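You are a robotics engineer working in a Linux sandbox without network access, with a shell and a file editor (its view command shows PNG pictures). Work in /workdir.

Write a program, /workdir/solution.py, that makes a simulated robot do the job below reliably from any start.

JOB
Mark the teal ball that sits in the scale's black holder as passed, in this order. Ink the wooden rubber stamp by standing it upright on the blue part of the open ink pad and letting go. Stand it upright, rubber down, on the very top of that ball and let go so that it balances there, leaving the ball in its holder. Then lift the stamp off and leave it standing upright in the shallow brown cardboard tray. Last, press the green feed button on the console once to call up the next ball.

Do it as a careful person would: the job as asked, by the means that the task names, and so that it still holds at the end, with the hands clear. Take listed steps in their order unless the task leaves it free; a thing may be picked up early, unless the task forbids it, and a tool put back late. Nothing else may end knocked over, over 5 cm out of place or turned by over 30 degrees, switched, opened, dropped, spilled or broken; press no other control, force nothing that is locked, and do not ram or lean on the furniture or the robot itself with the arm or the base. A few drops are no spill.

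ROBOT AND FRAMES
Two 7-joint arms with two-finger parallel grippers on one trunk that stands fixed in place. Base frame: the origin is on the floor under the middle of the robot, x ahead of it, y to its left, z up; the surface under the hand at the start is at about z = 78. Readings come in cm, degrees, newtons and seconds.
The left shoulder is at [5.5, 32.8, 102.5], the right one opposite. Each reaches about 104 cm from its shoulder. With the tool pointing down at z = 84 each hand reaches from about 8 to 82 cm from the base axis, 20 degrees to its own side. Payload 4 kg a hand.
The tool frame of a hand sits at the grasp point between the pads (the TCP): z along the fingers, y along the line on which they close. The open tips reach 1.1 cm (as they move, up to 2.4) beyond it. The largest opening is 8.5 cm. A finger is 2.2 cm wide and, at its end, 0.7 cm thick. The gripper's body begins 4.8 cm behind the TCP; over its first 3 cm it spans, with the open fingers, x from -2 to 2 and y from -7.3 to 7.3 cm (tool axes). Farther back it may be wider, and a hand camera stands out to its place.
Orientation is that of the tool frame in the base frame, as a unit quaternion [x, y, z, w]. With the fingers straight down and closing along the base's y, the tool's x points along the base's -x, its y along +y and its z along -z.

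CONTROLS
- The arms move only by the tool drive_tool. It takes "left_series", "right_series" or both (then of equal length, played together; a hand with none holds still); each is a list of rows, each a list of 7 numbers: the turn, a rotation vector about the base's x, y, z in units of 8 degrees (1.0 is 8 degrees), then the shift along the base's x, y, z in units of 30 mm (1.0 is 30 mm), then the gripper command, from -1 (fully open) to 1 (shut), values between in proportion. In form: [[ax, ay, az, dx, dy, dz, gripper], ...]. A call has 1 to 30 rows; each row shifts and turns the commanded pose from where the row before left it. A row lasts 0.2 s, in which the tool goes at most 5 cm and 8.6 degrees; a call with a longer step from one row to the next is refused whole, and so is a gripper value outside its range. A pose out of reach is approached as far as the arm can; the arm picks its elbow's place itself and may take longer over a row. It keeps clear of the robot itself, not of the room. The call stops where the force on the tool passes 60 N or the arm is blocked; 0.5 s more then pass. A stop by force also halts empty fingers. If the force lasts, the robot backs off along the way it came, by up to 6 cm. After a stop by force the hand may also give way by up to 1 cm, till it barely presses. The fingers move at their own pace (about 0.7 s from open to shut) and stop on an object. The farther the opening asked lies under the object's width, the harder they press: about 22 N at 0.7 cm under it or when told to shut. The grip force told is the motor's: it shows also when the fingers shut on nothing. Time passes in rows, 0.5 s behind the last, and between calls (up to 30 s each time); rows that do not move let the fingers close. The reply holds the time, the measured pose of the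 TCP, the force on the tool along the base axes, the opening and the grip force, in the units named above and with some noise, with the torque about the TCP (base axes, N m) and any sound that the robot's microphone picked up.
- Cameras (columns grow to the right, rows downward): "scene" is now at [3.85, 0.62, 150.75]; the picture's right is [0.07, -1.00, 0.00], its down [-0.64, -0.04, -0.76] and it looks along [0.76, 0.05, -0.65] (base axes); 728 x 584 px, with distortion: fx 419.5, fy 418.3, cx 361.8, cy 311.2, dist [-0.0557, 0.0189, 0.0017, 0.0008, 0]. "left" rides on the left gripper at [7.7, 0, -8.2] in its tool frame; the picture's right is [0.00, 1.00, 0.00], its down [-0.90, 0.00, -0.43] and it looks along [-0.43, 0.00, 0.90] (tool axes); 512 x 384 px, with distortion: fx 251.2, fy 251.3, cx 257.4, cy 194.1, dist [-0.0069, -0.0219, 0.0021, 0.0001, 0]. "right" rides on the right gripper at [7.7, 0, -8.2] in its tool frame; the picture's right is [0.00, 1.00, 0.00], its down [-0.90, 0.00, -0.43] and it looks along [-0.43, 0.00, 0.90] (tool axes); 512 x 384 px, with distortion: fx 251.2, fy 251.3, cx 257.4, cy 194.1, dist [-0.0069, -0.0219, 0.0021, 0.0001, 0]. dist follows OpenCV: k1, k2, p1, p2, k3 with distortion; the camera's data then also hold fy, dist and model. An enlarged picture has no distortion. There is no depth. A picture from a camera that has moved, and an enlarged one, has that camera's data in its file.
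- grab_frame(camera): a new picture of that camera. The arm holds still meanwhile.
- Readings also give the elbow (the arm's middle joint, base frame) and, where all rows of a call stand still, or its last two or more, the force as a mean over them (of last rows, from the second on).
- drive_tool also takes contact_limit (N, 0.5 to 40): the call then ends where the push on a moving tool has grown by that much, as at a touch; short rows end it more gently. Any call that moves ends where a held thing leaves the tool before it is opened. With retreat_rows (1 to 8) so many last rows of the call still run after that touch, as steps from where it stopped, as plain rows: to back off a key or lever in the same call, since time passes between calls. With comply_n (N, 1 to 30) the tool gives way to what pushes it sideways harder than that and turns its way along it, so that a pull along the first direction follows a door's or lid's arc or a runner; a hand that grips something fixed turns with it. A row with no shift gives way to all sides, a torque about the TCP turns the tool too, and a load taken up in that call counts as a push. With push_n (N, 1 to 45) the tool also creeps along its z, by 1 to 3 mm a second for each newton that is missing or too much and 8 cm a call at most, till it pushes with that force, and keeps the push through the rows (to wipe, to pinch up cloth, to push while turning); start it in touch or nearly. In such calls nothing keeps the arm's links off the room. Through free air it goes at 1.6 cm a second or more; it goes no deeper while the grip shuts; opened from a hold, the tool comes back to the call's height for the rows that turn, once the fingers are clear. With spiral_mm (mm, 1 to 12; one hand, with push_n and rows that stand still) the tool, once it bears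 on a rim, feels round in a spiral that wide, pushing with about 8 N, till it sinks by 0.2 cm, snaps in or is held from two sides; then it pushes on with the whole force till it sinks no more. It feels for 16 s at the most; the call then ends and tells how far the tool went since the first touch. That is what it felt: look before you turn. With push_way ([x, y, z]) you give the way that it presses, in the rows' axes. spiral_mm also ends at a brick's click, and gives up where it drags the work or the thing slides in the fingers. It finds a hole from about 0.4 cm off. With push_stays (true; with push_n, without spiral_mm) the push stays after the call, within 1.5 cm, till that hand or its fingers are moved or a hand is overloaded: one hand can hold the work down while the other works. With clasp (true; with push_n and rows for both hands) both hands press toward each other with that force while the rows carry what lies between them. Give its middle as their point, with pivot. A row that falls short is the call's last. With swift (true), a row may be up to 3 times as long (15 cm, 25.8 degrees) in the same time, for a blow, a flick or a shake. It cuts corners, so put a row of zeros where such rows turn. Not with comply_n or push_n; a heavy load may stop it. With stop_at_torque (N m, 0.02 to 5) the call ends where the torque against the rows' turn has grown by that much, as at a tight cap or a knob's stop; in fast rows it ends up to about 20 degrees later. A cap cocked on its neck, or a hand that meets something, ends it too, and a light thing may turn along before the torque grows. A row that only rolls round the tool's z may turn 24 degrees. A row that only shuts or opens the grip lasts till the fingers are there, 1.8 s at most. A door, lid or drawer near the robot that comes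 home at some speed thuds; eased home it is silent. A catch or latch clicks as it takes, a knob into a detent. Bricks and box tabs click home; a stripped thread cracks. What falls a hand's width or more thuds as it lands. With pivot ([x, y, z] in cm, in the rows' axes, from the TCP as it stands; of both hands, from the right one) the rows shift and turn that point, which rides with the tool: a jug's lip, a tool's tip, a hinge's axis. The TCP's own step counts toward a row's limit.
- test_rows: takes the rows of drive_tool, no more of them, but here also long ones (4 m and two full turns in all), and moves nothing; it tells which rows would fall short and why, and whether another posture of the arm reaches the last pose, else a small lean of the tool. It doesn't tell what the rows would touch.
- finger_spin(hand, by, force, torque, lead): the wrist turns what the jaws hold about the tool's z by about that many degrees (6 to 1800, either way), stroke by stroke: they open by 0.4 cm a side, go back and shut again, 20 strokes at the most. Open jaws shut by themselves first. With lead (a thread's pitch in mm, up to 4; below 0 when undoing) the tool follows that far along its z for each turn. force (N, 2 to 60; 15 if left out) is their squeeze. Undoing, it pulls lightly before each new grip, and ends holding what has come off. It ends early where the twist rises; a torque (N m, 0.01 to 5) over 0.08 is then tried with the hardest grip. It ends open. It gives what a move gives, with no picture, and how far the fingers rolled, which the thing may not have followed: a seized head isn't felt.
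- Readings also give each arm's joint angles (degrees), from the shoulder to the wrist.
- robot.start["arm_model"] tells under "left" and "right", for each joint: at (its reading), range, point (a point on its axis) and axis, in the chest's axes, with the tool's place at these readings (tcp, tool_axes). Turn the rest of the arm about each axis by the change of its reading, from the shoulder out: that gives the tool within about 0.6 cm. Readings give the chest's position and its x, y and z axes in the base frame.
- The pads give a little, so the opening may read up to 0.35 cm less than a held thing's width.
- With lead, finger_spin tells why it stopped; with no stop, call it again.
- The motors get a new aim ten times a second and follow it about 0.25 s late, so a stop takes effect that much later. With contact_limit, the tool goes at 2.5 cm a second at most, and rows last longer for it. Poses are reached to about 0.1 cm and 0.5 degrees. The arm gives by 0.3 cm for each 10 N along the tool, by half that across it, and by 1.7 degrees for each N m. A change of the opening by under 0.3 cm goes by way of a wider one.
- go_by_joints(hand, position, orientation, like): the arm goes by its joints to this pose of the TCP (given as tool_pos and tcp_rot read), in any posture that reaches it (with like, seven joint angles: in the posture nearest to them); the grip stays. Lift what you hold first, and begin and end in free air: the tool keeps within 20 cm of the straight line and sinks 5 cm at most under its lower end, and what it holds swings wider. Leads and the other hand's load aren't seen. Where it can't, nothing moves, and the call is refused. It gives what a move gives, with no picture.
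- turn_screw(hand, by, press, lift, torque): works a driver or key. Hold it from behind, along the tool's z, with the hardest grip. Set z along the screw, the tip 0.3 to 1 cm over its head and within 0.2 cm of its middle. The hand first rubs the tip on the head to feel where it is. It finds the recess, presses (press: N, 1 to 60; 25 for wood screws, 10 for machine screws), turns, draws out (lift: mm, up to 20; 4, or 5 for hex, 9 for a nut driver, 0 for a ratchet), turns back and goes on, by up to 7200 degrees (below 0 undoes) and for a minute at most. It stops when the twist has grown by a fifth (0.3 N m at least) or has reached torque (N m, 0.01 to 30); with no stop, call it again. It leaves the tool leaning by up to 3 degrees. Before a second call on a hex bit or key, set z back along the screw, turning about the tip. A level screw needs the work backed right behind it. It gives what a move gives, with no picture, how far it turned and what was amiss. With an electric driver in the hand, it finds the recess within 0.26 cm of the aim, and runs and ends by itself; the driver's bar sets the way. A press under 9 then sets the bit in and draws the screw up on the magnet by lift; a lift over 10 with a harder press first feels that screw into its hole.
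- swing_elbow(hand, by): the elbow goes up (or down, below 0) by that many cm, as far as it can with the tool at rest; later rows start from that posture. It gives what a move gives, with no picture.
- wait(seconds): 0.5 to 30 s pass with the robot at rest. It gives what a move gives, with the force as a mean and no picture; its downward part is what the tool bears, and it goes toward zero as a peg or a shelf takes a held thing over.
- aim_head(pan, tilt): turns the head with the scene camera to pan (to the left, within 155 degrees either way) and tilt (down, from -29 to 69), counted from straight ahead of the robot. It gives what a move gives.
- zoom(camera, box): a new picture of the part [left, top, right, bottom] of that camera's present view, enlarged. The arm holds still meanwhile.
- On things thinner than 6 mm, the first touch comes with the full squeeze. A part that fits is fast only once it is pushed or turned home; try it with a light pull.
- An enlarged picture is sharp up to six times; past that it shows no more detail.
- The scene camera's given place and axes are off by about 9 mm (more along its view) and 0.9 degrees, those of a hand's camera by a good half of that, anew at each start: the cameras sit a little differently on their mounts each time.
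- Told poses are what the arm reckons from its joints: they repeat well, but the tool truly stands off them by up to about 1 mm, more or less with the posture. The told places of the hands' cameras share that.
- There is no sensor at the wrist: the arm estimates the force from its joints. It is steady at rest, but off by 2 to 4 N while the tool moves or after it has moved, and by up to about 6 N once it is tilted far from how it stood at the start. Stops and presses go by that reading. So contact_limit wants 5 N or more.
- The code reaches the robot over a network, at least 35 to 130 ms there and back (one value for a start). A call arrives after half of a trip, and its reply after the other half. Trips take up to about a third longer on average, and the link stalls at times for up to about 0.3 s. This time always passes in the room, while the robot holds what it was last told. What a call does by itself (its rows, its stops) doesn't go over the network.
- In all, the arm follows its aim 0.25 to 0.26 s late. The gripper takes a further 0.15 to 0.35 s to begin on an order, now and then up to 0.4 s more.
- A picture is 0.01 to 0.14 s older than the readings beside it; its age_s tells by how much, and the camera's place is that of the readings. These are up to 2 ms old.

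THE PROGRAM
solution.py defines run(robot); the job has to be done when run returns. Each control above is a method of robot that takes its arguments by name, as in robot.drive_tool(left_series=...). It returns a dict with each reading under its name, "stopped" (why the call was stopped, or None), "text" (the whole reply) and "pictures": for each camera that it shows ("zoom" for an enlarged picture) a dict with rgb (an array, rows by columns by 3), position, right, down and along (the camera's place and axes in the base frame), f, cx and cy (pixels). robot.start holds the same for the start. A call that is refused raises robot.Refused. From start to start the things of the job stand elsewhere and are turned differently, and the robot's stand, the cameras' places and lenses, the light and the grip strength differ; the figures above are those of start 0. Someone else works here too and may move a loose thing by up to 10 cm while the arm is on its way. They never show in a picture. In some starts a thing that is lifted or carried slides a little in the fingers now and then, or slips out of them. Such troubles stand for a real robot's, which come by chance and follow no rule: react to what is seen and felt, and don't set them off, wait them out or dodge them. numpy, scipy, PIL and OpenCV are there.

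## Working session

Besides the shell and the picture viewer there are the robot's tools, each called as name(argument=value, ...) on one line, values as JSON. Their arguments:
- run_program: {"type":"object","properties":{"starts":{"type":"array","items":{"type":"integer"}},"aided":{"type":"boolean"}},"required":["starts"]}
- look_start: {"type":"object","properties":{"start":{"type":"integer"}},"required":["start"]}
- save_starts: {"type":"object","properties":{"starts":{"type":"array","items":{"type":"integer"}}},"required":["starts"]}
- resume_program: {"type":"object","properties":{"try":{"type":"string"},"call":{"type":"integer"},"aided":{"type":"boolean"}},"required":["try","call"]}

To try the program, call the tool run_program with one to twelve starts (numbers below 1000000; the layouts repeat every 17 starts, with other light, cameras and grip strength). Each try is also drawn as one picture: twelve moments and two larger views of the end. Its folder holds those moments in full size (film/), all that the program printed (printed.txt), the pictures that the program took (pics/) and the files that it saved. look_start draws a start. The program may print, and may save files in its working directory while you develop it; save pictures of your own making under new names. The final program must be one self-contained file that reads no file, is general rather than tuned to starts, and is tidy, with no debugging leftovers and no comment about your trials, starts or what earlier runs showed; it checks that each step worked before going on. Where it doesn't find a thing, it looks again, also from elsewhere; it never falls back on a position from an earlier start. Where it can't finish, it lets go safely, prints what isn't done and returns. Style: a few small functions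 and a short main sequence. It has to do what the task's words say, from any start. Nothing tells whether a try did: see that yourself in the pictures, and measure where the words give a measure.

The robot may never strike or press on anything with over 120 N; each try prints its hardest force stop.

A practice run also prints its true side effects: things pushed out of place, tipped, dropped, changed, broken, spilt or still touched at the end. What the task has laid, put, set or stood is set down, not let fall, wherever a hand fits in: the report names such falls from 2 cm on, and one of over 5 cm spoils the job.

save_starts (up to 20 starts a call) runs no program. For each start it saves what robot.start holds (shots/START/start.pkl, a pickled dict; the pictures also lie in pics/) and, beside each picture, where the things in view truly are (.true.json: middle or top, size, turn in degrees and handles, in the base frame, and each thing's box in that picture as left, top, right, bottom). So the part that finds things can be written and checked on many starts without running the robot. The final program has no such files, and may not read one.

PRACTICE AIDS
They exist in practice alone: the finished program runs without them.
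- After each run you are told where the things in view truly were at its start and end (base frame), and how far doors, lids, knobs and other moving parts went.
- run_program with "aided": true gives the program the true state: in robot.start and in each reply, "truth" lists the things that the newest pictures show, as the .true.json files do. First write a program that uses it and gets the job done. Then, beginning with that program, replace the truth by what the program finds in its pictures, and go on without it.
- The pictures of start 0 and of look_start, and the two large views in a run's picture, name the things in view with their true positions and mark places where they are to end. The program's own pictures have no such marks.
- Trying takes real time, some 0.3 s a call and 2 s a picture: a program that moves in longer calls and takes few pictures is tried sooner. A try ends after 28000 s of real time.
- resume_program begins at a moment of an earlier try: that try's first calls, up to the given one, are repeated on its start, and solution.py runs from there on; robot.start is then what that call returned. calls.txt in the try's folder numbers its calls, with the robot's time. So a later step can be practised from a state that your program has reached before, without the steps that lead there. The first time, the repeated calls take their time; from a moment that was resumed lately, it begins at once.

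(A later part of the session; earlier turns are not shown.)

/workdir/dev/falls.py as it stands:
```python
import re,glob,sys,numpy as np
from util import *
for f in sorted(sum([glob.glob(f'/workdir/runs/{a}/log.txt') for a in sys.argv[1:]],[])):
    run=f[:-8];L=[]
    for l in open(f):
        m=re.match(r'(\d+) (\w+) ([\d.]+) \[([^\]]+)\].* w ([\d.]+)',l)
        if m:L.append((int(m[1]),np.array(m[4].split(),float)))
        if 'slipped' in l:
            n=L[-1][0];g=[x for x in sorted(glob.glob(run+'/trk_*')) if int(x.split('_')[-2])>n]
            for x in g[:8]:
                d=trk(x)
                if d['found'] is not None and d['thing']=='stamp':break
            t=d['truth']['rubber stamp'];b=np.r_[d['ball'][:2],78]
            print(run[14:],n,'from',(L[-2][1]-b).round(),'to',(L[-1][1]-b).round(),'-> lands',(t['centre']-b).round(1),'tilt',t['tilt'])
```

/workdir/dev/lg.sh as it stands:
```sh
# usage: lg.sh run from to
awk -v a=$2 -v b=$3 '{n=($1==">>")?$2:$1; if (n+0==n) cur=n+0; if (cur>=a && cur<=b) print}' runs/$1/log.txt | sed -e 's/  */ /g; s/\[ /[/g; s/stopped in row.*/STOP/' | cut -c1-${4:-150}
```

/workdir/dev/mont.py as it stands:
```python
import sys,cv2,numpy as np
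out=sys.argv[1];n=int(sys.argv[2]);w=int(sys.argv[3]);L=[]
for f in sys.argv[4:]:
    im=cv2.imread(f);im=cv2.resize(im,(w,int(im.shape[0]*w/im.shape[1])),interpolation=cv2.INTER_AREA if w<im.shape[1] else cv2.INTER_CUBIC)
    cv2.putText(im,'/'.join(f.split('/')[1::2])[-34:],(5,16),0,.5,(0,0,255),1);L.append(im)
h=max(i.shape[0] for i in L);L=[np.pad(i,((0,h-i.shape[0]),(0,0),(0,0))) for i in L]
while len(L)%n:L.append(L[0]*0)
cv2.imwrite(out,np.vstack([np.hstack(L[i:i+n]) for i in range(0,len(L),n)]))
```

run_program(starts=[29,30,31,32,33,35,36,37,38,39], aided=true)

```text
start 29: the program ran to its end; ended at 181 s after 107 calls; force stops 0; side effects: none; picture: runs/015_start29/film.png
truly, at the start (base frame, cm): rubber stamp middle [46.7, -3.4, 81.7], turned -121.0 degrees; ink pad top [59.8, 3.5, 79.4], turned -7.0 degrees; soccer ball middle [74.8, -21.9, 113.0], turned -90.0 degrees; box lid top [47.1, 29.0, 78.4], turned -90.0 degrees; feed button middle [70.8, 13.5, 83.9], slid to -0.0 (shut 0.0, open 0.4); scale ball holder middle [74.9, -21.9, 100.5], slid to 0.06 (shut -0.1, open 0.4); box lid middle [47.1, 29.0, 80.0], turned -90.0 degrees; calibrate button middle [70.8, -0.6, 83.9], slid to -0.0 (shut 0.0, open 0.4); emergency stop middle [77.9, -4.5, 85.9], slid to 0.0 (shut 0.0, open 0.8)
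truly, at the end (base frame, cm): rubber stamp middle [47.3, 29.1, 82.1], turned -120.0 degrees; ink pad top [59.8, 3.5, 79.4], turned -7.0 degrees; soccer ball middle [74.8, -21.9, 113.0], turned -90.0 degrees; box lid top [47.1, 29.0, 78.4], turned -90.0 degrees; feed button middle [70.8, 13.5, 83.9], slid to -0.0 (shut 0.0, open 0.4); reset button middle [70.8, 8.8, 83.9], slid to -0.0 (shut 0.0, open 0.4); tare button middle [70.8, 4.1, 83.9], slid to -0.0 (shut 0.0, open 0.4); main switch middle [71.6, 20.5, 84.5], turned to 90.0 degrees (shut 0.0, open 90.0); calibrate button middle [70.8, -0.6, 83.9], slid to -0.0 (shut 0.0, open 0.4); ink pad middle [60.2, 7.1, 78.8], turned -7.0 degrees; emergency stop middle [77.9, -4.5, 85.9], slid to 0.0 (shut 0.0, open 0.8); air valve lever middle [74.1, 32.0, 84.0], turned to 90.0 degrees (shut 0.0, open 90.0); box lid middle [47.1, 29.0, 80.0], turned -90.0 degrees; ball stand middle [95.0, 17.0, 79.4], turned -90.0 degrees; scale ball holder middle [74.9, -21.9, 100.5], slid to 0.06 (shut -0.1, open 0.4); test weight middle [81.1, 40.5, 80.9], turned -90.0 degrees
truly, parts that move: feed button slides from 0 (shut) to 4 (open) mm: -0 at the start, -0 to 4 on the way, -0 at the end; scale ball holder slides from -1 (shut) to 4 (open) mm: 0.6 at the start, 0.6 to 0.7 on the way, 0.6 at the end; calibrate button slides from 0 (shut) to 4 (open) mm: -0 at the start, -0 to -0 on the way, -0 at the end; emergency stop slides from 0 (shut) to 8 (open) mm: 0 at the start, 0 to 0 on the way, 0 at the end; tare button slides from 0 (shut) to 4 (open) mm: -0 at the start, -0 to -0 on the way, -0 at the end; reset button slides from 0 (shut) to 4 (open) mm: -0 at the start, -0 to -0 on the way, -0 at the end; main switch turns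 from 0 (shut) to 90 (open) degrees: 90 at the start, 90 to 90 on the way, 90 at the end; air valve lever turns from 0 (shut) to 90 (open) degrees: 90 at the start, 90 to 90 on the way, 90 at the end

cpu 14

start 30: the program ran to its end; ended at 162 s after 103 calls; force stops 0; side effects: none; picture: runs/015_start30/film.png
truly, at the start (base frame, cm): rubber stamp middle [47.7, -22.9, 81.7], turned -100.0 degrees; ink pad top [51.2, 5.3, 79.4], turned 127.0 degrees; soccer ball middle [79.8, -21.9, 113.0], turned -90.0 degrees; box lid top [53.3, 33.9, 78.4], turned -3.0 degrees; feed button middle [75.8, 13.5, 83.9], slid to -0.0 (shut 0.0, open 0.4); scale ball holder middle [79.9, -21.9, 100.5], slid to 0.06 (shut -0.1, open 0.4); box lid middle [53.3, 33.9, 80.0], turned -3.0 degrees; ink pad middle [48.3, 3.1, 78.8], turned 127.0 degrees
truly, at the end (base frame, cm): rubber stamp middle [53.3, 33.9, 82.1], turned 12.0 degrees; ink pad top [51.1, 5.3, 79.4], turned 127.0 degrees; soccer ball middle [79.8, -21.9, 113.0], turned -90.0 degrees; box lid top [53.3, 33.9, 78.4], turned -2.0 degrees; feed button middle [75.8, 13.5, 83.9], slid to -0.0 (shut 0.0, open 0.4); reset button middle [75.8, 8.8, 83.9], slid to -0.0 (shut 0.0, open 0.4); tare button middle [75.8, 4.1, 83.9], slid to -0.0 (shut 0.0, open 0.4); main switch middle [76.6, 20.5, 84.5], turned to 90.0 degrees (shut 0.0, open 90.0); calibrate button middle [75.8, -0.6, 83.9], slid to -0.0 (shut 0.0, open 0.4); emergency stop middle [82.9, -4.5, 85.9], slid to 0.0 (shut 0.0, open 0.8); air valve lever middle [79.1, 32.0, 84.0], turned to 90.0 degrees (shut 0.0, open 90.0); ink pad middle [48.3, 3.1, 78.8], turned 127.0 degrees; ball stand middle [100.0, 17.0, 79.4], turned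 -90.0 degrees; box lid middle [53.3, 33.9, 80.0], turned -2.0 degrees; test weight middle [87.1, 40.5, 80.9], turned -90.0 degrees; test weight middle [95.1, 40.5, 80.4], turned -90.0 degrees
truly, parts that move: feed button slides from 0 (shut) to 4 (open) mm: -0 at the start, -0 to 4 on the way, -0 at the end; scale ball holder slides from -1 (shut) to 4 (open) mm: 0.6 at the start, 0.6 to 0.8 on the way, 0.6 at the end; calibrate button slides from 0 (shut) to 4 (open) mm: -0 at the start, -0 to -0 on the way, -0 at the end; emergency stop slides from 0 (shut) to 8 (open) mm: 0 at the start, 0 to 0 on the way, 0 at the end; tare button slides from 0 (shut) to 4 (open) mm: -0 at the start, -0 to -0 on the way, -0 at the end; reset button slides from 0 (shut) to 4 (open) mm: -0 at the start, -0 to -0 on the way, -0 at the end; main switch turns from 0 (shut) to 90 (open) degrees: 90 at the start, 90 to 90 on the way, 90 at the end; air valve lever turns from 0 (shut) to 90 (open) degrees: 90 at the start, 90 to 90 on the way, 90 at the end

cpu 14

start 31: the program ran to its end; ended at 174 s after 107 calls; force stops 0; side effects: none; picture: runs/015_start31/film.png
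truly, at the start (base frame, cm): rubber stamp middle [48.0, -11.9, 81.7], turned 126.0 degrees; ink pad top [58.9, 2.5, 79.4], turned -132.0 degrees; soccer ball middle [79.8, -16.9, 113.0], turned -90.0 degrees; box lid top [51.3, 34.0, 78.4], turned -90.0 degrees; feed button middle [75.8, 18.5, 83.9], slid to -0.0 (shut 0.0, open 0.4); index card middle [53.0, -48.0, 78.1], turned -87.0 degrees; box lid middle [51.3, 34.0, 80.0], turned -90.0 degrees; index card middle [53.0, -65.0, 78.1], turned -92.0 degrees
truly, at the end (base frame, cm): rubber stamp middle [50.9, 34.3, 82.1], turned 146.0 degrees; ink pad top [58.9, 2.5, 79.4], turned -132.0 degrees; soccer ball middle [79.8, -16.9, 113.0], turned -90.0 degrees; box lid top [51.3, 34.0, 78.4], turned -90.0 degrees; feed button middle [75.8, 18.5, 83.9], slid to -0.0 (shut 0.0, open 0.4); reset button middle [75.8, 13.8, 83.9], slid to -0.0 (shut 0.0, open 0.4); tare button middle [75.8, 9.1, 83.9], slid to -0.0 (shut 0.0, open 0.4); main switch middle [76.6, 25.5, 84.5], turned to 90.0 degrees (shut 0.0, open 90.0); calibrate button middle [75.8, 4.4, 83.9], slid to -0.0 (shut 0.0, open 0.4); emergency stop middle [82.9, 0.5, 85.9], slid to 0.0 (shut 0.0, open 0.8); air valve lever middle [79.1, 37.0, 84.0], turned to 90.0 degrees (shut 0.0, open 90.0); ink pad middle [61.6, 0.1, 78.8], turned -132.0 degrees; ball stand middle [100.0, 22.0, 79.4], turned -90.0 degrees; box lid middle [51.3, 34.0, 80.0], turned -90.0 degrees; scale ball holder middle [79.9, -16.9, 100.5], slid to 0.06 (shut -0.1, open 0.4); test weight middle [85.3, 45.5, 80.9], turned -90.0 degrees
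truly, parts that move: feed button slides from 0 (shut) to 4 (open) mm: -0 at the start, -0 to 4 on the way, -0 at the end; scale ball holder slides from -1 (shut) to 4 (open) mm: 0.6 at the start, 0.6 to 0.7 on the way, 0.6 at the end; calibrate button slides from 0 (shut) to 4 (open) mm: -0 at the start, -0 to -0 on the way, -0 at the end; emergency stop slides from 0 (shut) to 8 (open) mm: 0 at the start, 0 to 0 on the way, 0 at the end; tare button slides from 0 (shut) to 4 (open) mm: -0 at the start, -0 to -0 on the way, -0 at the end; reset button slides from 0 (shut) to 4 (open) mm: -0 at the start, -0 to -0 on the way, -0 at the end; main switch turns from 0 (shut) to 90 (open) degrees: 90 at the start, 90 to 90 on the way, 90 at the end; air valve lever turns from 0 (shut) to 90 (open) degrees: 90 at the start, 90 to 90 on the way, 90 at the end

cpu 16

start 32: the program ran to its end; ended at 162 s after 106 calls; force stops 0; side effects: none; picture: runs/015_start32/film.png
truly, at the start (base frame, cm): rubber stamp middle [48.6, -27.8, 81.7], turned 92.0 degrees; ink pad top [56.6, -13.2, 79.4], turned -13.0 degrees; soccer ball middle [74.8, -21.9, 113.0], turned -90.0 degrees; box lid top [48.1, 28.5, 78.4], turned 89.0 degrees; feed button middle [70.8, 13.5, 83.9], slid to -0.0 (shut 0.0, open 0.4); scale ball holder middle [74.9, -21.9, 100.5], slid to 0.06 (shut -0.1, open 0.4); box lid middle [48.1, 28.5, 80.0], turned 89.0 degrees; ink pad middle [57.4, -9.7, 78.8], turned -13.0 degrees; calibrate button middle [70.8, -0.6, 83.9], slid to -0.0 (shut 0.0, open 0.4); emergency stop middle [77.9, -4.5, 85.9], slid to 0.0 (shut 0.0, open 0.8)
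truly, at the end (base frame, cm): rubber stamp middle [48.3, 28.7, 82.1], turned -121.0 degrees; ink pad top [56.6, -13.2, 79.4], turned -13.0 degrees; soccer ball middle [74.8, -21.9, 113.0], turned -90.0 degrees; box lid top [48.1, 28.5, 78.4], turned 89.0 degrees; feed button middle [70.8, 13.5, 83.9], slid to -0.0 (shut 0.0, open 0.4); reset button middle [70.8, 8.8, 83.9], slid to -0.0 (shut 0.0, open 0.4); tare button middle [70.8, 4.1, 83.9], slid to -0.0 (shut 0.0, open 0.4); main switch middle [71.6, 20.5, 84.5], turned to 90.0 degrees (shut 0.0, open 90.0); calibrate button middle [70.8, -0.6, 83.9], slid to -0.0 (shut 0.0, open 0.4); emergency stop middle [77.9, -4.5, 85.9], slid to 0.0 (shut 0.0, open 0.8); air valve lever middle [74.1, 32.0, 84.0], turned to 90.0 degrees (shut 0.0, open 90.0); test weight middle [86.0, 28.2, 80.9], turned -90.0 degrees; box lid middle [48.1, 28.5, 80.0], turned 89.0 degrees; ink pad middle [57.4, -9.7, 78.8], turned -13.0 degrees; ball stand middle [95.0, 17.0, 79.4], turned -90.0 degrees; pressure gauge middle [70.0, 39.6, 79.1], turned -90.0 degrees
truly, parts that move: feed button slides from 0 (shut) to 4 (open) mm: -0 at the start, -0 to 4 on the way, -0 at the end; scale ball holder slides from -1 (shut) to 4 (open) mm: 0.6 at the start, 0.6 to 0.7 on the way, 0.6 at the end; calibrate button slides from 0 (shut) to 4 (open) mm: -0 at the start, -0 to -0 on the way, -0 at the end; emergency stop slides from 0 (shut) to 8 (open) mm: 0 at the start, 0 to 0 on the way, 0 at the end; tare button slides from 0 (shut) to 4 (open) mm: -0 at the start, -0 to -0 on the way, -0 at the end; reset button slides from 0 (shut) to 4 (open) mm: -0 at the start, -0 to -0 on the way, -0 at the end; main switch turns from 0 (shut) to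 90 (open) degrees: 90 at the start, 90 to 90 on the way, 90 at the end; air valve lever turns from 0 (shut) to 90 (open) degrees: 90 at the start, 90 to 90 on the way, 90 at the end

cpu 14

start 33: the program ran to its end; ended at 169 s after 103 calls; force stops 0; side effects: none; picture: runs/015_start33/film.png
truly, at the start (base frame, cm): rubber stamp middle [50.9, -11.2, 81.7], turned 179.0 degrees; ink pad top [62.9, 4.1, 79.4], turned 67.0 degrees; soccer ball middle [79.8, -16.9, 113.0], turned -90.0 degrees; box lid top [56.8, 37.6, 78.4], turned 79.0 degrees; feed button middle [75.8, 18.5, 83.9], slid to -0.0 (shut 0.0, open 0.4); index card middle [53.0, -48.0, 78.1], turned -87.0 degrees; index card middle [53.0, -65.0, 78.1], turned -92.0 degrees; box lid middle [56.8, 37.6, 80.0], turned 79.0 degrees
truly, at the end (base frame, cm): rubber stamp middle [56.6, 37.6, 82.1], turned -70.0 degrees; ink pad top [62.9, 4.1, 79.4], turned 67.0 degrees; soccer ball middle [79.8, -16.9, 113.0], turned -90.0 degrees; box lid top [56.8, 37.6, 78.4], turned 79.0 degrees; feed button middle [75.8, 18.5, 83.9], slid to -0.0 (shut 0.0, open 0.4); reset button middle [75.8, 13.8, 83.9], slid to -0.0 (shut 0.0, open 0.4); tare button middle [75.8, 9.1, 83.9], slid to -0.0 (shut 0.0, open 0.4); main switch middle [76.6, 25.5, 84.5], turned to 90.0 degrees (shut 0.0, open 90.0); calibrate button middle [75.8, 4.4, 83.9], slid to -0.0 (shut 0.0, open 0.4); emergency stop middle [82.9, 0.5, 85.9], slid to 0.0 (shut 0.0, open 0.8); ink pad middle [59.6, 5.5, 78.8], turned 67.0 degrees; air valve lever middle [79.1, 37.0, 84.0], turned to 90.0 degrees (shut 0.0, open 90.0); box lid middle [56.8, 37.6, 80.0], turned 79.0 degrees; ball stand middle [100.0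, 22.0, 79.4], turned -90.0 degrees; scale ball holder middle [79.9, -16.9, 100.5], slid to 0.06 (shut -0.1, open 0.4); test weight middle [91.0, 42.5, 80.9], turned -90.0 degrees
truly, parts that move: feed button slides from 0 (shut) to 4 (open) mm: -0 at the start, -0 to 4 on the way, -0 at the end; scale ball holder slides from -1 (shut) to 4 (open) mm: 0.6 at the start, 0.6 to 0.7 on the way, 0.6 at the end; calibrate button slides from 0 (shut) to 4 (open) mm: -0 at the start, -0 to -0 on the way, -0 at the end; emergency stop slides from 0 (shut) to 8 (open) mm: 0 at the start, 0 to 0 on the way, 0 at the end; tare button slides from 0 (shut) to 4 (open) mm: -0 at the start, -0 to -0 on the way, -0 at the end; reset button slides from 0 (shut) to 4 (open) mm: -0 at the start, -0 to -0 on the way, -0 at the end; main switch turns from 0 (shut) to 90 (open) degrees: 90 at the start, 90 to 90 on the way, 90 at the end; air valve lever turns from 0 (shut) to 90 (open) degrees: 90 at the start, 90 to 90 on the way, 90 at the end

cpu 15

start 35: the program ran to its end; ended at 232 s after 142 calls; force stops 0; side effects: none; picture: runs/015_start35/film.png
truly, at the start (base frame, cm): rubber stamp middle [38.4, -13.9, 81.7], turned -35.0 degrees; ink pad top [44.2, 4.9, 79.4], turned -175.0 degrees; soccer ball middle [69.8, -16.9, 113.0], turned -90.0 degrees; box lid top [47.8, 25.2, 78.4], turned 90.0 degrees; feed button middle [65.8, 18.5, 83.9], slid to -0.0 (shut 0.0, open 0.4); scale ball holder middle [69.9, -16.9, 100.5], slid to 0.06 (shut -0.1, open 0.4); box lid middle [47.8, 25.2, 80.0], turned 90.0 degrees; main switch middle [66.6, 25.5, 84.5], turned to 90.0 degrees (shut 0.0, open 90.0); air valve lever middle [69.1, 37.0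, 84.0], turned to 90.0 degrees (shut 0.0, open 90.0); ink pad middle [44.5, 1.3, 78.8], turned -175.0 degrees; emergency stop middle [72.9, 0.5, 85.9], slid to 0.0 (shut 0.0, open 0.8); calibrate button middle [65.8, 4.4, 83.9], slid to -0.0 (shut 0.0, open 0.4); index card middle [43.0, -48.0, 78.1], turned -87.0 degrees
truly, at the end (base frame, cm): rubber stamp middle [47.8, 25.3, 82.1], turned 61.0 degrees; ink pad top [44.2, 5.0, 79.4], turned -175.0 degrees; soccer ball middle [69.8, -16.9, 113.0], turned -90.0 degrees; box lid top [47.8, 25.2, 78.4], turned 91.0 degrees; feed button middle [65.8, 18.5, 83.9], slid to -0.0 (shut 0.0, open 0.4); reset button middle [65.8, 13.8, 83.9], slid to -0.0 (shut 0.0, open 0.4); main switch middle [66.6, 25.5, 84.5], turned to 90.0 degrees (shut 0.0, open 90.0); tare button middle [65.8, 9.1, 83.9], slid to -0.0 (shut 0.0, open 0.4); calibrate button middle [65.8, 4.4, 83.9], slid to -0.0 (shut 0.0, open 0.4); emergency stop middle [72.9, 0.5, 85.9], slid to 0.0 (shut 0.0, open 0.8); air valve lever middle [69.1, 37.0, 84.0], turned to 90.0 degrees (shut 0.0, open 90.0); box lid middle [47.8, 25.2, 80.0], turned 91.0 degrees; ink pad middle [44.5, 1.4, 78.8], turned -175.0 degrees; ball stand middle [90.0, 22.0, 79.4], turned -90.0 degrees; test weight middle [81.0, 40.1, 80.9], turned -90.0 degrees; scale ball holder middle [69.9, -16.9, 100.5], slid to 0.06 (shut -0.1, open 0.4)
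truly, parts that move: feed button slides from 0 (shut) to 4 (open) mm: -0 at the start, -0 to 4 on the way, -0 at the end; scale ball holder slides from -1 (shut) to 4 (open) mm: 0.6 at the start, 0.6 to 0.7 on the way, 0.6 at the end; main switch turns from 0 (shut) to 90 (open) degrees: 90 at the start, 90 to 90 on the way, 90 at the end; air valve lever turns from 0 (shut) to 90 (open) degrees: 90 at the start, 90 to 90 on the way, 90 at the end; emergency stop slides from 0 (shut) to 8 (open) mm: 0 at the start, 0 to 0 on the way, 0 at the end; calibrate button slides from 0 (shut) to 4 (open) mm: -0 at the start, -0 to -0 on the way, -0 at the end; tare button slides from 0 (shut) to 4 (open) mm: -0 at the start, -0 to -0 on the way, -0 at the end; reset button slides from 0 (shut) to 4 (open) mm: -0 at the start, -0 to -0 on the way, -0 at the end
ink_stamp: the stamp slipped out of the fingers
ink_stamp: the arm cannot get there
cpu 29

start 36: the program ran to its end; ended at 182 s after 111 calls; force stops 0; side effects: none; picture: runs/015_start36/film.png
truly, at the start (base frame, cm): rubber stamp middle [36.8, -11.0, 81.7], turned 110.0 degrees; ink pad top [42.7, 4.9, 79.4], turned 68.0 degrees; soccer ball middle [69.8, -21.9, 113.0], turned -90.0 degrees; box lid top [46.4, 30.8, 78.4], turned 90.0 degrees; feed button middle [65.8, 13.5, 83.9], slid to -0.0 (shut 0.0, open 0.4); scale ball holder middle [69.9, -21.9, 100.5], slid to 0.06 (shut -0.1, open 0.4); box lid middle [46.4, 30.8, 80.0], turned 90.0 degrees; calibrate button middle [65.8, -0.6, 83.9], slid to -0.0 (shut 0.0, open 0.4); emergency stop middle [72.9, -4.5, 85.9], slid to 0.0 (shut 0.0, open 0.8); main switch middle [66.6, 20.5, 84.5], turned to 90.0 degrees (shut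 0.0, open 90.0); air valve lever middle [69.1, 32.0, 84.0], turned to 90.0 degrees (shut 0.0, open 90.0); tare button middle [65.8, 4.1, 83.9], slid to -0.0 (shut 0.0, open 0.4); ink pad middle [39.3, 6.2, 78.8], turned 68.0 degrees
truly, at the end (base frame, cm): rubber stamp middle [46.4, 31.0, 82.1], turned 121.0 degrees; ink pad top [42.7, 4.8, 79.4], turned 68.0 degrees; soccer ball middle [69.8, -21.9, 113.0], turned -90.0 degrees; box lid top [46.4, 30.8, 78.4], turned 90.0 degrees; feed button middle [65.8, 13.5, 83.9], slid to -0.0 (shut 0.0, open 0.4); reset button middle [65.8, 8.8, 83.9], slid to -0.0 (shut 0.0, open 0.4); main switch middle [66.6, 20.5, 84.5], turned to 90.0 degrees (shut 0.0, open 90.0); tare button middle [65.8, 4.1, 83.9], slid to -0.0 (shut 0.0, open 0.4); calibrate button middle [65.8, -0.6, 83.9], slid to -0.0 (shut 0.0, open 0.4); emergency stop middle [72.9, -4.5, 85.9], slid to 0.0 (shut 0.0, open 0.8); air valve lever middle [69.1, 32.0, 84.0], turned to 90.0 degrees (shut 0.0, open 90.0); ink pad middle [39.3, 6.1, 78.8], turned 68.0 degrees; box lid middle [46.4, 30.8, 80.0], turned 90.0 degrees; ball stand middle [90.0, 17.0, 79.4], turned -90.0 degrees; test weight middle [81.0, 36.3, 80.9], turned -90.0 degrees; scale ball holder middle [69.9, -21.9, 100.5], slid to 0.06 (shut -0.1, open 0.4)
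truly, parts that move: feed button slides from 0 (shut) to 4 (open) mm: -0 at the start, -0 to 4 on the way, -0 at the end; scale ball holder slides from -1 (shut) to 4 (open) mm: 0.6 at the start, 0.6 to 0.7 on the way, 0.6 at the end; calibrate button slides from 0 (shut) to 4 (open) mm: -0 at the start, -0 to -0 on the way, -0 at the end; emergency stop slides from 0 (shut) to 8 (open) mm: 0 at the start, 0 to 0 on the way, 0 at the end; main switch turns from 0 (shut) to 90 (open) degrees: 90 at the start, 90 to 90 on the way, 90 at the end; air valve lever turns from 0 (shut) to 90 (open) degrees: 90 at the start, 90 to 90 on the way, 90 at the end; tare button slides from 0 (shut) to 4 (open) mm: -0 at the start, -0 to -0 on the way, -0 at the end; reset button slides from 0 (shut) to 4 (open) mm: -0 at the start, -0 to -0 on the way, -0 at the end

cpu 16

start 37: the program ran to its end; ended at 158 s after 103 calls; force stops 0; side effects: none; picture: runs/015_start37/film.png
truly, at the start (base frame, cm): rubber stamp middle [46.6, -24.5, 81.7], turned 81.0 degrees; ink pad top [48.9, -8.3, 79.4], turned -24.0 degrees; soccer ball middle [74.8, -26.9, 113.0], turned -90.0 degrees; box lid top [49.0, 33.7, 78.4], turned -102.0 degrees; feed button middle [70.8, 8.5, 83.9], slid to -0.0 (shut 0.0, open 0.4); scale ball holder middle [74.9, -26.9, 100.5], slid to 0.06 (shut -0.1, open 0.4); box lid middle [49.0, 33.7, 80.0], turned -102.0 degrees; ink pad middle [50.3, -5.0, 78.8], turned -24.0 degrees; calibrate button middle [70.8, -5.6, 83.9], slid to -0.0 (shut 0.0, open 0.4); emergency stop middle [77.9, -9.5, 85.9], slid to 0.0 (shut 0.0, open 0.8); tare button middle [70.8, -0.9, 83.9], slid to -0.0 (shut 0.0, open 0.4)
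truly, at the end (base frame, cm): rubber stamp middle [49.1, 33.8, 82.1], turned -132.0 degrees; ink pad top [48.8, -8.3, 79.4], turned -23.0 degrees; soccer ball middle [74.8, -26.9, 113.0], turned -90.0 degrees; box lid top [49.0, 33.7, 78.4], turned -102.0 degrees; feed button middle [70.8, 8.5, 83.9], slid to -0.0 (shut 0.0, open 0.4); reset button middle [70.8, 3.8, 83.9], slid to -0.0 (shut 0.0, open 0.4); main switch middle [71.6, 15.5, 84.5], turned to 90.0 degrees (shut 0.0, open 90.0); tare button middle [70.8, -0.9, 83.9], slid to -0.0 (shut 0.0, open 0.4); calibrate button middle [70.8, -5.6, 83.9], slid to -0.0 (shut 0.0, open 0.4); emergency stop middle [77.9, -9.5, 85.9], slid to 0.0 (shut 0.0, open 0.8); air valve lever middle [74.1, 27.0, 84.0], turned to 90.0 degrees (shut 0.0, open 90.0); ink pad middle [50.3, -5.0, 78.8], turned -23.0 degrees; ball stand middle [95.0, 12.0, 79.4], turned -90.0 degrees; test weight middle [86.0, 31.9, 80.9], turned -90.0 degrees; scale ball holder middle [74.9, -26.9, 100.5], slid to 0.06 (shut -0.1, open 0.4); box lid middle [49.0, 33.7, 80.0], turned -102.0 degrees
truly, parts that move: feed button slides from 0 (shut) to 4 (open) mm: -0 at the start, -0 to 4 on the way, -0 at the end; scale ball holder slides from -1 (shut) to 4 (open) mm: 0.6 at the start, 0.6 to 0.7 on the way, 0.6 at the end; calibrate button slides from 0 (shut) to 4 (open) mm: -0 at the start, -0 to -0 on the way, -0 at the end; emergency stop slides from 0 (shut) to 8 (open) mm: 0 at the start, 0 to 0 on the way, 0 at the end; tare button slides from 0 (shut) to 4 (open) mm: -0 at the start, -0 to -0 on the way, -0 at the end; reset button slides from 0 (shut) to 4 (open) mm: -0 at the start, -0 to -0 on the way, -0 at the end; main switch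 turns from 0 (shut) to 90 (open) degrees: 90 at the start, 90 to 90 on the way, 90 at the end; air valve lever turns from 0 (shut) to 90 (open) degrees: 90 at the start, 90 to 90 on the way, 90 at the end

cpu 13

start 38: the program ran to its end; ended at 158 s after 101 calls; force stops 0; side effects: none; picture: runs/015_start38/film.png
truly, at the start (base frame, cm): rubber stamp middle [40.0, -19.0, 81.7], turned -9.0 degrees; ink pad top [59.7, -1.3, 79.4], turned 22.0 degrees; soccer ball middle [74.8, -21.9, 113.0], turned -90.0 degrees; box lid top [46.1, 29.0, 78.4], turned -90.0 degrees; feed button middle [70.8, 13.5, 83.9], slid to -0.0 (shut 0.0, open 0.4); scale ball holder middle [74.9, -21.9, 100.5], slid to 0.06 (shut -0.1, open 0.4); box lid middle [46.1, 29.0, 80.0], turned -90.0 degrees; ink pad middle [58.3, 2.1, 78.8], turned 22.0 degrees; calibrate button middle [70.8, -0.6, 83.9], slid to -0.0 (shut 0.0, open 0.4); emergency stop middle [77.9, -4.5, 85.9], slid to 0.0 (shut 0.0, open 0.8)
truly, at the end (base frame, cm): rubber stamp middle [45.8, 29.3, 82.1], turned 120.0 degrees; ink pad top [59.6, -1.3, 79.4], turned 22.0 degrees; soccer ball middle [74.8, -21.9, 113.0], turned -90.0 degrees; box lid top [46.1, 29.0, 78.4], turned -90.0 degrees; feed button middle [70.8, 13.5, 83.9], slid to -0.0 (shut 0.0, open 0.4); reset button middle [70.8, 8.8, 83.9], slid to -0.0 (shut 0.0, open 0.4); tare button middle [70.8, 4.1, 83.9], slid to -0.0 (shut 0.0, open 0.4); main switch middle [71.6, 20.5, 84.5], turned to 90.0 degrees (shut 0.0, open 90.0); calibrate button middle [70.8, -0.6, 83.9], slid to -0.0 (shut 0.0, open 0.4); emergency stop middle [77.9, -4.5, 85.9], slid to 0.0 (shut 0.0, open 0.8); ink pad middle [58.3, 2.0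, 78.8], turned 22.0 degrees; air valve lever middle [74.1, 32.0, 84.0], turned to 90.0 degrees (shut 0.0, open 90.0); box lid middle [46.1, 29.0, 80.0], turned -90.0 degrees; ball stand middle [95.0, 17.0, 79.4], turned -90.0 degrees; scale ball holder middle [74.9, -21.9, 100.5], slid to 0.06 (shut -0.1, open 0.4); test weight middle [80.1, 40.5, 80.9], turned -90.0 degrees
truly, parts that move: feed button slides from 0 (shut) to 4 (open) mm: -0 at the start, -0 to 4 on the way, -0 at the end; scale ball holder slides from -1 (shut) to 4 (open) mm: 0.6 at the start, 0.6 to 0.7 on the way, 0.6 at the end; calibrate button slides from 0 (shut) to 4 (open) mm: -0 at the start, -0 to -0 on the way, -0 at the end; emergency stop slides from 0 (shut) to 8 (open) mm: 0 at the start, 0 to 0 on the way, 0 at the end; tare button slides from 0 (shut) to 4 (open) mm: -0 at the start, -0 to -0 on the way, -0 at the end; reset button slides from 0 (shut) to 4 (open) mm: -0 at the start, -0 to -0 on the way, -0 at the end; main switch turns from 0 (shut) to 90 (open) degrees: 90 at the start, 90 to 90 on the way, 90 at the end; air valve lever turns from 0 (shut) to 90 (open) degrees: 90 at the start, 90 to 90 on the way, 90 at the end

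cpu 13

start 39: the program ran to its end; ended at 355 s after 233 calls; force stops 0; side effects: none; picture: runs/015_start39/film.png
truly, at the start (base frame, cm): rubber stamp middle [44.1, -14.8, 81.7], turned 93.0 degrees; ink pad top [49.8, 4.9, 79.4], turned -92.0 degrees; soccer ball middle [74.8, -21.9, 113.0], turned -90.0 degrees; box lid top [48.1, 26.3, 78.4], turned 172.0 degrees; feed button middle [70.8, 13.5, 83.9], slid to -0.0 (shut 0.0, open 0.4); scale ball holder middle [74.9, -21.9, 100.5], slid to 0.06 (shut -0.1, open 0.4); box lid middle [48.1, 26.3, 80.0], turned 172.0 degrees; calibrate button middle [70.8, -0.6, 83.9], slid to -0.0 (shut 0.0, open 0.4); emergency stop middle [77.9, -4.5, 85.9], slid to 0.0 (shut 0.0, open 0.8); ink pad middle [53.4, 4.8, 78.8], turned -92.0 degrees
truly, at the end (base frame, cm): rubber stamp middle [48.2, 26.3, 82.1], turned -68.0 degrees; ink pad top [49.8, 5.0, 79.4], turned -93.0 degrees; soccer ball middle [74.8, -21.9, 113.0], turned -90.0 degrees; box lid top [48.0, 26.2, 78.4], turned 172.0 degrees; feed button middle [70.8, 13.5, 83.9], slid to -0.0 (shut 0.0, open 0.4); reset button middle [70.8, 8.8, 83.9], slid to -0.0 (shut 0.0, open 0.4); tare button middle [70.8, 4.1, 83.9], slid to -0.0 (shut 0.0, open 0.4); main switch middle [71.6, 20.5, 84.5], turned to 90.0 degrees (shut 0.0, open 90.0); calibrate button middle [70.8, -0.6, 83.9], slid to -0.0 (shut 0.0, open 0.4); emergency stop middle [77.9, -4.5, 85.9], slid to 0.0 (shut 0.0, open 0.8); air valve lever middle [74.1, 32.0, 84.0], turned to 90.0 degrees (shut 0.0, open 90.0); ink pad middle [53.4, 4.8, 78.8], turned -93.0 degrees; box lid middle [48.0, 26.2, 80.0], turned 172.0 degrees; ball stand middle [95.0, 17.0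, 79.4], turned -90.0 degrees; scale ball holder middle [74.9, -21.9, 100.5], slid to 0.06 (shut -0.1, open 0.4); test weight middle [86.0, 37.5, 80.9], turned -90.0 degrees
truly, parts that move: feed button slides from 0 (shut) to 4 (open) mm: -0 at the start, -0 to 4 on the way, -0 at the end; scale ball holder slides from -1 (shut) to 4 (open) mm: 0.6 at the start, 0.6 to 0.7 on the way, 0.6 at the end; calibrate button slides from 0 (shut) to 4 (open) mm: -0 at the start, -0 to -0 on the way, -0 at the end; emergency stop slides from 0 (shut) to 8 (open) mm: 0 at the start, 0 to 0 on the way, 0 at the end; tare button slides from 0 (shut) to 4 (open) mm: -0 at the start, -0 to -0 on the way, -0 at the end; reset button slides from 0 (shut) to 4 (open) mm: -0 at the start, -0 to -0 on the way, -0 at the end; main switch turns from 0 (shut) to 90 (open) degrees: 90 at the start, 90 to 90 on the way, 90 at the end; air valve lever turns from 0 (shut) to 90 (open) degrees: 90 at the start, 90 to 90 on the way, 90 at the end
mark_ball: the stamp slipped out of the fingers
ink_stamp: the ink pad is not to be seen
cpu 55
```

```bash
cd /workdir; sh dev/lg.sh 015_start39 58 190 150 | grep -v -e swing -e go_by | cut -c1-150; cd dev; python3 falls.py '01[345]_*'
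```

```text
mark_ball: the stamp slipped out of the fingers
 >> 58 free_hand
59 drive 94.3 [62.19 -0.71 109.13] [49 39 -12 79 -100 -78 68] gap 11.2@5 F [1.4, 0.1, 1.2] w 2.0 
60 drive 95.9 [62.19 -0.71 109.14] [49 39 -12 79 -100 -78 68] gap 11.2@5 F [0.5, 0.0, 1.8] w 5.4 
 >> 60 ink_stamp
 >> 60 pick_up
 62 detect stamp 0.74 at [52.44 -6.59 79.77] d tilt 91.1 err [0.33 0.47 0.2 ] yaw 35/-146.0 tilt 89 cpu 3.5
 62 detect stamp 0.76 at [52.37 -6.53 79.97] d tilt 91.0 err [0.26 0.51 0.4 ] yaw 34/-146.0 tilt 89 cpu 0.9
 64 detect stamp 0.94 at [52.3 -7.04 78.93] d tilt 90.2 err [0.25 0.04 -0.58] yaw 35/-146.0 tilt 89 cpu 0.7
 64 grip heading 125 pitch 90 x_z -0.00 in stamp [0. 1. 6.3] 4.8 cpu 5.9
 71 track stamp 0.94 at [51.92 -6.81 78.97] d [-0.19 0.15 -0.56] tilt 89.3 err [-0.15 0.26 -0.48] yaw 35/-146.0 tilt 89 cpu 0.1
72 drive 121.2 [55.74 -12.19 84.49] [38 44 28 84 -23 58 -60] gap 3.5@12 F [0.5, -1.9, 1.8] w 5.4 15 
 73 track stamp 0.94 at [51.9 -6.86 79.18] d [-0.22 0.22 -0.25] tilt 89.0 err [-0.18 0.21 -0.26] yaw 35/-146.0 tilt 89 cpu 0.1
74 drive 123.8 [55.63 -12.25 80.55] [37 47 26 86 -24 53 -58] gap 2.8@0 F [-0.8, -0.4, -0.1] w 4.8 15 
75 drive 125.2 [55.65 -12.21 80.57] [38 47 26 86 -24 53 -58] gap 2.8@0 F [0.5, 0.8, -0.3] w 2.96 
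76 drive 126.2 [55.68 -12.19 84.99] [38 44 28 84 -22 58 -60] gap 3.5@12 F [0.3, 0.6, -0.5] w 2.96 
 77 held stamp 0.97 at [51.98 -6.86 83.72] d [-0.08 0.19 -0.1 ] tilt 89.3 err [-0.09 0.22 -0.14] yaw 35/-145.0 tilt 89 cpu 0.1
 >> 77 carry
 >> 84 set_down
 85 held stamp 0.93 at [49.98 4.92 83.91] d [0.27 0.02 0.06] tilt 0.8 err [0.24 0.19 -0.09] yaw 102/-80.0 tilt 1 cpu 0.1
86 drive 143.2 [48.39 4.68 86.52] [70 68 1 120 -61 -92 -7] gap 3.2@0 F [1.1, -0.9, 1.5] w 2.96 10 
87 drive 146.3 [48.44 4.67 85.77] [71 69 1 119 -61 -92 -7] gap 2.5@0 F [1.5, 0.1, 0.3] w 2.96 5 STOP
88 drive 147.9 [48.44 4.68 85.78] [70 69 1 120 -61 -92 -7] gap 2.6@0 F [0.9, -1.5, 0.1] w 5.4 
89 drive 149.5 [41.5 3.57 92.89] [78 58 -4 129 -71 -94 -5] gap 2.9@4 F [3.6, -1.2, -0.9] w 5.4 
90 wait 151.6 [41.55 3.58 92.87] [78 58 -4 129 -71 -94 -5] gap 3.0@4 F [3.3, -1.2, -0.4] w 5.4 
 91 track stamp 0.94 at [49.79 4.82 79.18] d [-0.06 -0.07 -0.13] tilt 0.4 err [0.28 0.04 -0.22] yaw 100/-81.0 tilt 0 cpu 0.1
 92 track ink pad 0.43 at [48.33 4.89 79.33] d [-1.41 -0. -0.01] tilt 0.1 err [-1.47 -0.01] yaw -91/-93.0 cpu 0.1
 93 detect ink pad 0.64 at [49.69 4.88 79.4 ] d tilt 0.2 err [-0.11 -0.02] yaw -92/-93.0 cpu 0.6
 96 detect ink pad 0.45 at [48.59 5.06 79.38] d tilt 0.0 err [-1.21 0.16] yaw -92/-93.0 cpu 0.6
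 97 detect ink pad 0.17 at [48.36 3.38 79.4 ] d tilt 0.0 err [-1.44 -1.52] yaw 0/-93.0 cpu 1.1
 99 detect ink pad 0.27 at [47.67 2.98 79.39] d tilt 0.0 err [-2.13 -1.92] yaw -2/-93.0 cpu 0.5
 100 detect ink pad 0.38 at [49.42 5.41 79.4 ] d tilt 0.0 err [-0.38 0.51] yaw -93/-93.0 cpu 1.0
 102 detect ink pad 0.60 at [49.47 4.9 79.44] d tilt 0.1 err [-0.33 0. ] yaw -90/-93.0 cpu 0.7
 104 detect ink pad 0.75 at [49.76 5.1 79.33] d tilt 0.0 err [-0.04 0.2 ] yaw -92/-93.0 cpu 0.6
 106 detect ink pad 0.74 at [49.76 5.09 79.3 ] d tilt 0.1 err [-0.04 0.19] yaw -92/-93.0 cpu 0.5
 108 detect ink pad 0.76 at [49.77 5.12 79.35] d tilt 0.0 err [-0.03 0.22] yaw -92/-93.0 cpu 0.5
 109 detect ink pad 0.56 at [49.35 5.45 79.4 ] d tilt 0.0 err [-0.45 0.55] yaw -93/-93.0 cpu 1.0
 111 detect ink pad 0.76 at [49.77 5.13 79.35] d tilt 0.0 err [-0.03 0.23] yaw -92/-93.0 cpu 0.6
 113 detect ink pad 0.75 at [49.77 5.1 79.3 ] d tilt 0.1 err [-0.03 0.2 ] yaw -92/-93.0 cpu 0.6
 115 detect ink pad 0.77 at [49.72 5.1 79.34] d tilt 0.0 err [-0.08 0.2 ] yaw -92/-93.0 cpu 0.6
 117 detect ink pad 0.82 at [49.63 4.95 79.42] d tilt 0.0 err [-0.17 0.05] yaw -91/-93.0 cpu 0.9
 119 detect ink pad 0.75 at [49.76 5.07 79.31] d tilt 0.1 err [-0.04 0.17] yaw -92/-93.0 cpu 0.6
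 121 detect ink pad 0.20 at [49.79 8.3 79.39] d tilt 0.0 err [-0.01 3.4 ] yaw -90/-93.0 cpu 0.6
 122 detect ink pad 0.55 at [49.37 5.41 79.4 ] d tilt 0.0 err [-0.43 0.51] yaw -93/-93.0 cpu 1.1
 124 detect ink pad 0.75 at [49.77 5.12 79.35] d tilt 0.0 err [-0.03 0.22] yaw -92/-93.0 cpu 0.7
 126 detect ink pad 0.77 at [49.75 5.1 79.32] d tilt 0.1 err [-0.05 0.2 ] yaw -92/-93.0 cpu 0.6
 128 detect ink pad 0.77 at [49.74 5.14 79.33] d tilt 0.1 err [-0.06 0.24] yaw -92/-93.0 cpu 0.6
 131 detect ink pad 0.56 at [49.36 5.4 79.4 ] d tilt 0.0 err [-0.44 0.5 ] yaw -93/-93.0 cpu 1.1
 133 detect ink pad 0.76 at [49.76 5.11 79.32] d tilt 0.1 err [-0.04 0.21] yaw -92/-93.0 cpu 0.6
 135 detect ink pad 0.75 at [49.74 5.13 79.34] d tilt 0.0 err [-0.06 0.23] yaw -92/-93.0 cpu 0.7
 137 detect ink pad 0.72 at [49.62 5.21 79.43] d tilt 0.3 err [-0.18 0.31] yaw -92/-93.0 cpu 0.7
 139 detect ink pad 0.42 at [49.53 5.27 79.41] d tilt 0.0 err [-0.27 0.37] yaw -93/-93.0 cpu 0.6
 140 detect ink pad 0.56 at [49.36 5.44 79.4 ] d tilt 0.0 err [-0.44 0.54] yaw -93/-93.0 cpu 1.2
 142 detect ink pad 0.75 at [49.77 5.14 79.36] d tilt 0.0 err [-0.03 0.24] yaw -92/-93.0 cpu 0.8
 144 detect ink pad 0.75 at [49.73 5.09 79.34] d tilt 0.0 err [-0.07 0.19] yaw -92/-93.0 cpu 0.7
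 146 detect ink pad 0.76 at [49.77 5.11 79.34] d tilt 0.0 err [-0.03 0.21] yaw -92/-93.0 cpu 0.6
ink_stamp: the ink pad is not to be seen
 >> 146 free_hand
 >> 146 ink_stamp
 147 detect ink pad 0.74 at [49.79 5. 79.42] d tilt 0.1 err [-0.01 0.1 ] yaw -90/-93.0 cpu 0.8
 149 detect ink pad 0.76 at [49.76 5.13 79.33] d tilt 0.1 err [-0.04 0.23] yaw -92/-93.0 cpu 0.7
 151 detect ink pad 0.77 at [49.76 5.09 79.3 ] d tilt 0.1 err [-0.04 0.19] yaw -92/-93.0 cpu 0.7
 153 detect ink pad 0.75 at [49.77 5.11 79.33] d tilt 0.1 err [-0.03 0.21] yaw -92/-93.0 cpu 0.7
 154 detect ink pad 0.56 at [49.36 5.46 79.4 ] d tilt 0.0 err [-0.44 0.56] yaw -93/-93.0 cpu 1.2
 156 detect ink pad 0.73 at [49.73 5.16 79.34] d tilt 0.1 err [-0.07 0.26] yaw -92/-93.0 cpu 0.6
 158 detect ink pad 0.77 at [49.75 5.12 79.31] d tilt 0.1 err [-0.05 0.22] yaw -92/-93.0 cpu 0.5
 160 detect ink pad 0.78 at [49.75 5.12 79.32] d tilt 0.1 err [-0.05 0.22] yaw -92/-93.0 cpu 0.5
 >> 160 pick_up
 160 grip heading -65 pitch 75 x_z 0.27 in stamp [-0. -0. 5.7] 5.4 cpu 0.4
 162 track stamp 0.94 at [49.45 4.99 79.29] d [-0.22 0.2 -0.05] tilt 0.4 err [-0.04 0.17 -0.11] yaw 100/-81.0 tilt 0 cpu 0.1
163 drive 240.6 [49.22 5.38 88.99] [35 52 -32 63 -142 -82 47] gap 9.1@3 F [0.8, 0.1, 1.0] w 5.4 15 
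 164 track stamp 0.94 at [49.47 5. 79.35] d [0.02 0.01 0.02] tilt 0.6 err [-0.04 0.16 -0.05] yaw 100/-81.0 tilt 0 cpu 0.1
165 drive 243.0 [49.44 5.04 85. ] [35 55 -31 65 -140 -78 45] gap 5.9@2 F [-0.8, -0.1, 1.6] w 5.4 15 
166 drive 244.7 [49.5 5.07 85.06] [35 55 -31 65 -140 -78 45] gap 5.9@2 F [-0.6, -0.6, -0.4] w 2.92 
167 drive 245.7 [49.46 4.97 89.55] [35 52 -32 62 -142 -83 48] gap 9.8@3 F [0.0, -1.0, -0.6] w 2.92 
 168 held stamp 0.93 at [49.4 4.9 83.86] d [0.01 -0.01 0.02] tilt 1.1 err [-0.03 0.18 -0.04] yaw 100/-80.0 tilt 1 cpu 0.1
 >> 168 carry
 170 track ink pad 0.97 at [49.76 5.11 79.35] d [0.01 -0.01 0.03] tilt 0.1 err [-0.04 0.21] yaw -92/-93.0 cpu 0.1
 >> 170 set_down
 171 held stamp 0.94 at [49.74 5.11 83.83] d [-0.01 0.05 0.03] tilt 0.3 err [-0.05 0.22 -0.07] yaw 100/-80.0 tilt 0 cpu 0.1
172 drive 250.1 [49.7 5.21 85.73] [35 54 -32 65 -140 -78 45] gap 6.6@2 F [0.2, 0.3, 0.9] w 2.92 10 
173 drive 253.0 [49.69 5.23 85.04] [35 55 -32 65 -139 -77 44] gap 5.8@2 F [0.6, 0.6, 2.0] w 2.92 5 STOP
174 drive 254.5 [49.69 5.23 85.04] [35 55 -32 65 -139 -77 44] gap 5.9@2 F [0.7, -0.1, 1.8] w 5.44 
175 drive 255.9 [49.03 6.44 94.94] [37 50 -34 56 -141 -90 49] gap 13.6@8 F [0.8, -0.1, 0.5] w 5.44 
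176 wait 258.1 [49.05 6.42 94.9 ] [37 50 -34 56 -141 -90 49] gap 13.6@8 F [1.3, 0.0, -0.2] w 5.44 
 177 track stamp 0.94 at [49.77 5.17 79.29] d [0.03 -0.04 -0.09] tilt 0.1 err [-0.03 0.16 -0.11] yaw 100/-80.0 tilt 0 cpu 0.1
 178 track ink pad 0.84 at [49.75 4.99 79.36] d [-0.01 -0.12 0.01] tilt 0.0 err [-0.05 0.09] yaw -91/-93.0 cpu 0.1
 >> 178 free_hand
 >> 178 mark_ball
 >> 178 pick_up
 178 grip heading -5 pitch 27 x_z 0.89 in stamp [0. -0. 5.7] 5.4 cpu 1.1
 181 track stamp 0.80 at [50.24 5.09 79.37] d [0.47 -0.07 0.01] tilt 3.9 err [0.19 0.06 -0.04] yaw 100/-80.0 tilt 0 cpu 0.1
182 drive 267.5 [47.78 5.17 88.41] [54 50 -25 110 -81 -76 27] gap 7.6@3 F [2.2, 0.5, 3.5] w 5.44 15 
 183 track stamp 0.81 at [50.12 5.11 79.44] d [-0.12 0.02 0.07] tilt 2.7 err [0.15 0.09 0.03] yaw 100/-80.0 tilt 0 cpu 0.1
184 drive 270.0 [49.91 5.01 85.21] [53 54 -22 108 -77 -75 25] gap 5.0@3 F [-0.6, 0.3, 2.2] w 5.44 15 
185 drive 271.6 [49.9 5.11 85.19] [53 54 -22 108 -78 -75 26] gap 4.9@3 F [0.1, -0.6, 2.9] w 2.92 
186 drive 272.7 [49.88 5.03 89.7 ] [51 48 -25 108 -81 -74 32] gap 8.6@3 F [0.0, -0.5, 1.5] w 2.92 
 187 held stamp 0.98 at [50.04 5.12 83.97] d [-0.07 0.1 0.02] tilt 1.3 err [0.15 0.1 0.07] yaw 100/-80.0 tilt 0 cpu 0.1
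 >> 187 carry
190 drive 280.9 [74.91 -21.73 131.39] [21 22 -4 60 -134 -53 128] gap 2.5@13 F [0.2, -0.2, 1.7] w 2.92 
 >> 190 set_down
013_start19 66 from [-27.  27.  11.] to [-15.  23.  32.] -> lands [-13.5  38.8   3.4] tilt 142
013_start21 58 from [-15.  20.  12.] to [-10.  20.  27.] -> lands [-14.2  21.3   5.1] tilt 0
014_start19 43 from [-33.  11.  10.] to [-27.  27.  12.] -> lands [-34.9  14.3   1.5] tilt 89
014_start25 44 from [-32.  -2.  10.] to [-28.   6.  11.] -> lands [-24.5  -0.6   1.7] tilt 94
015_start35 45 from [-32.   3.  10.] to [-26.  22.  12.] -> lands [-22.8  10.7   1.7] tilt 94
015_start39 58 from [-25.  27.  12.] to [-13.  21.  31.] -> lands [-20.7  11.6   1.5] tilt 89
```

```bash
cd /workdir/dev; R=../runs/015_start39; python3 mont.py a.png 3 512 $R/dbg_092.jpg $R/dbg_096.jpg $R/dbg_104.jpg $R/dbg_108.jpg $R/dbg_117.jpg $R/dbg_178.jpg
```

```text
(no output)
```

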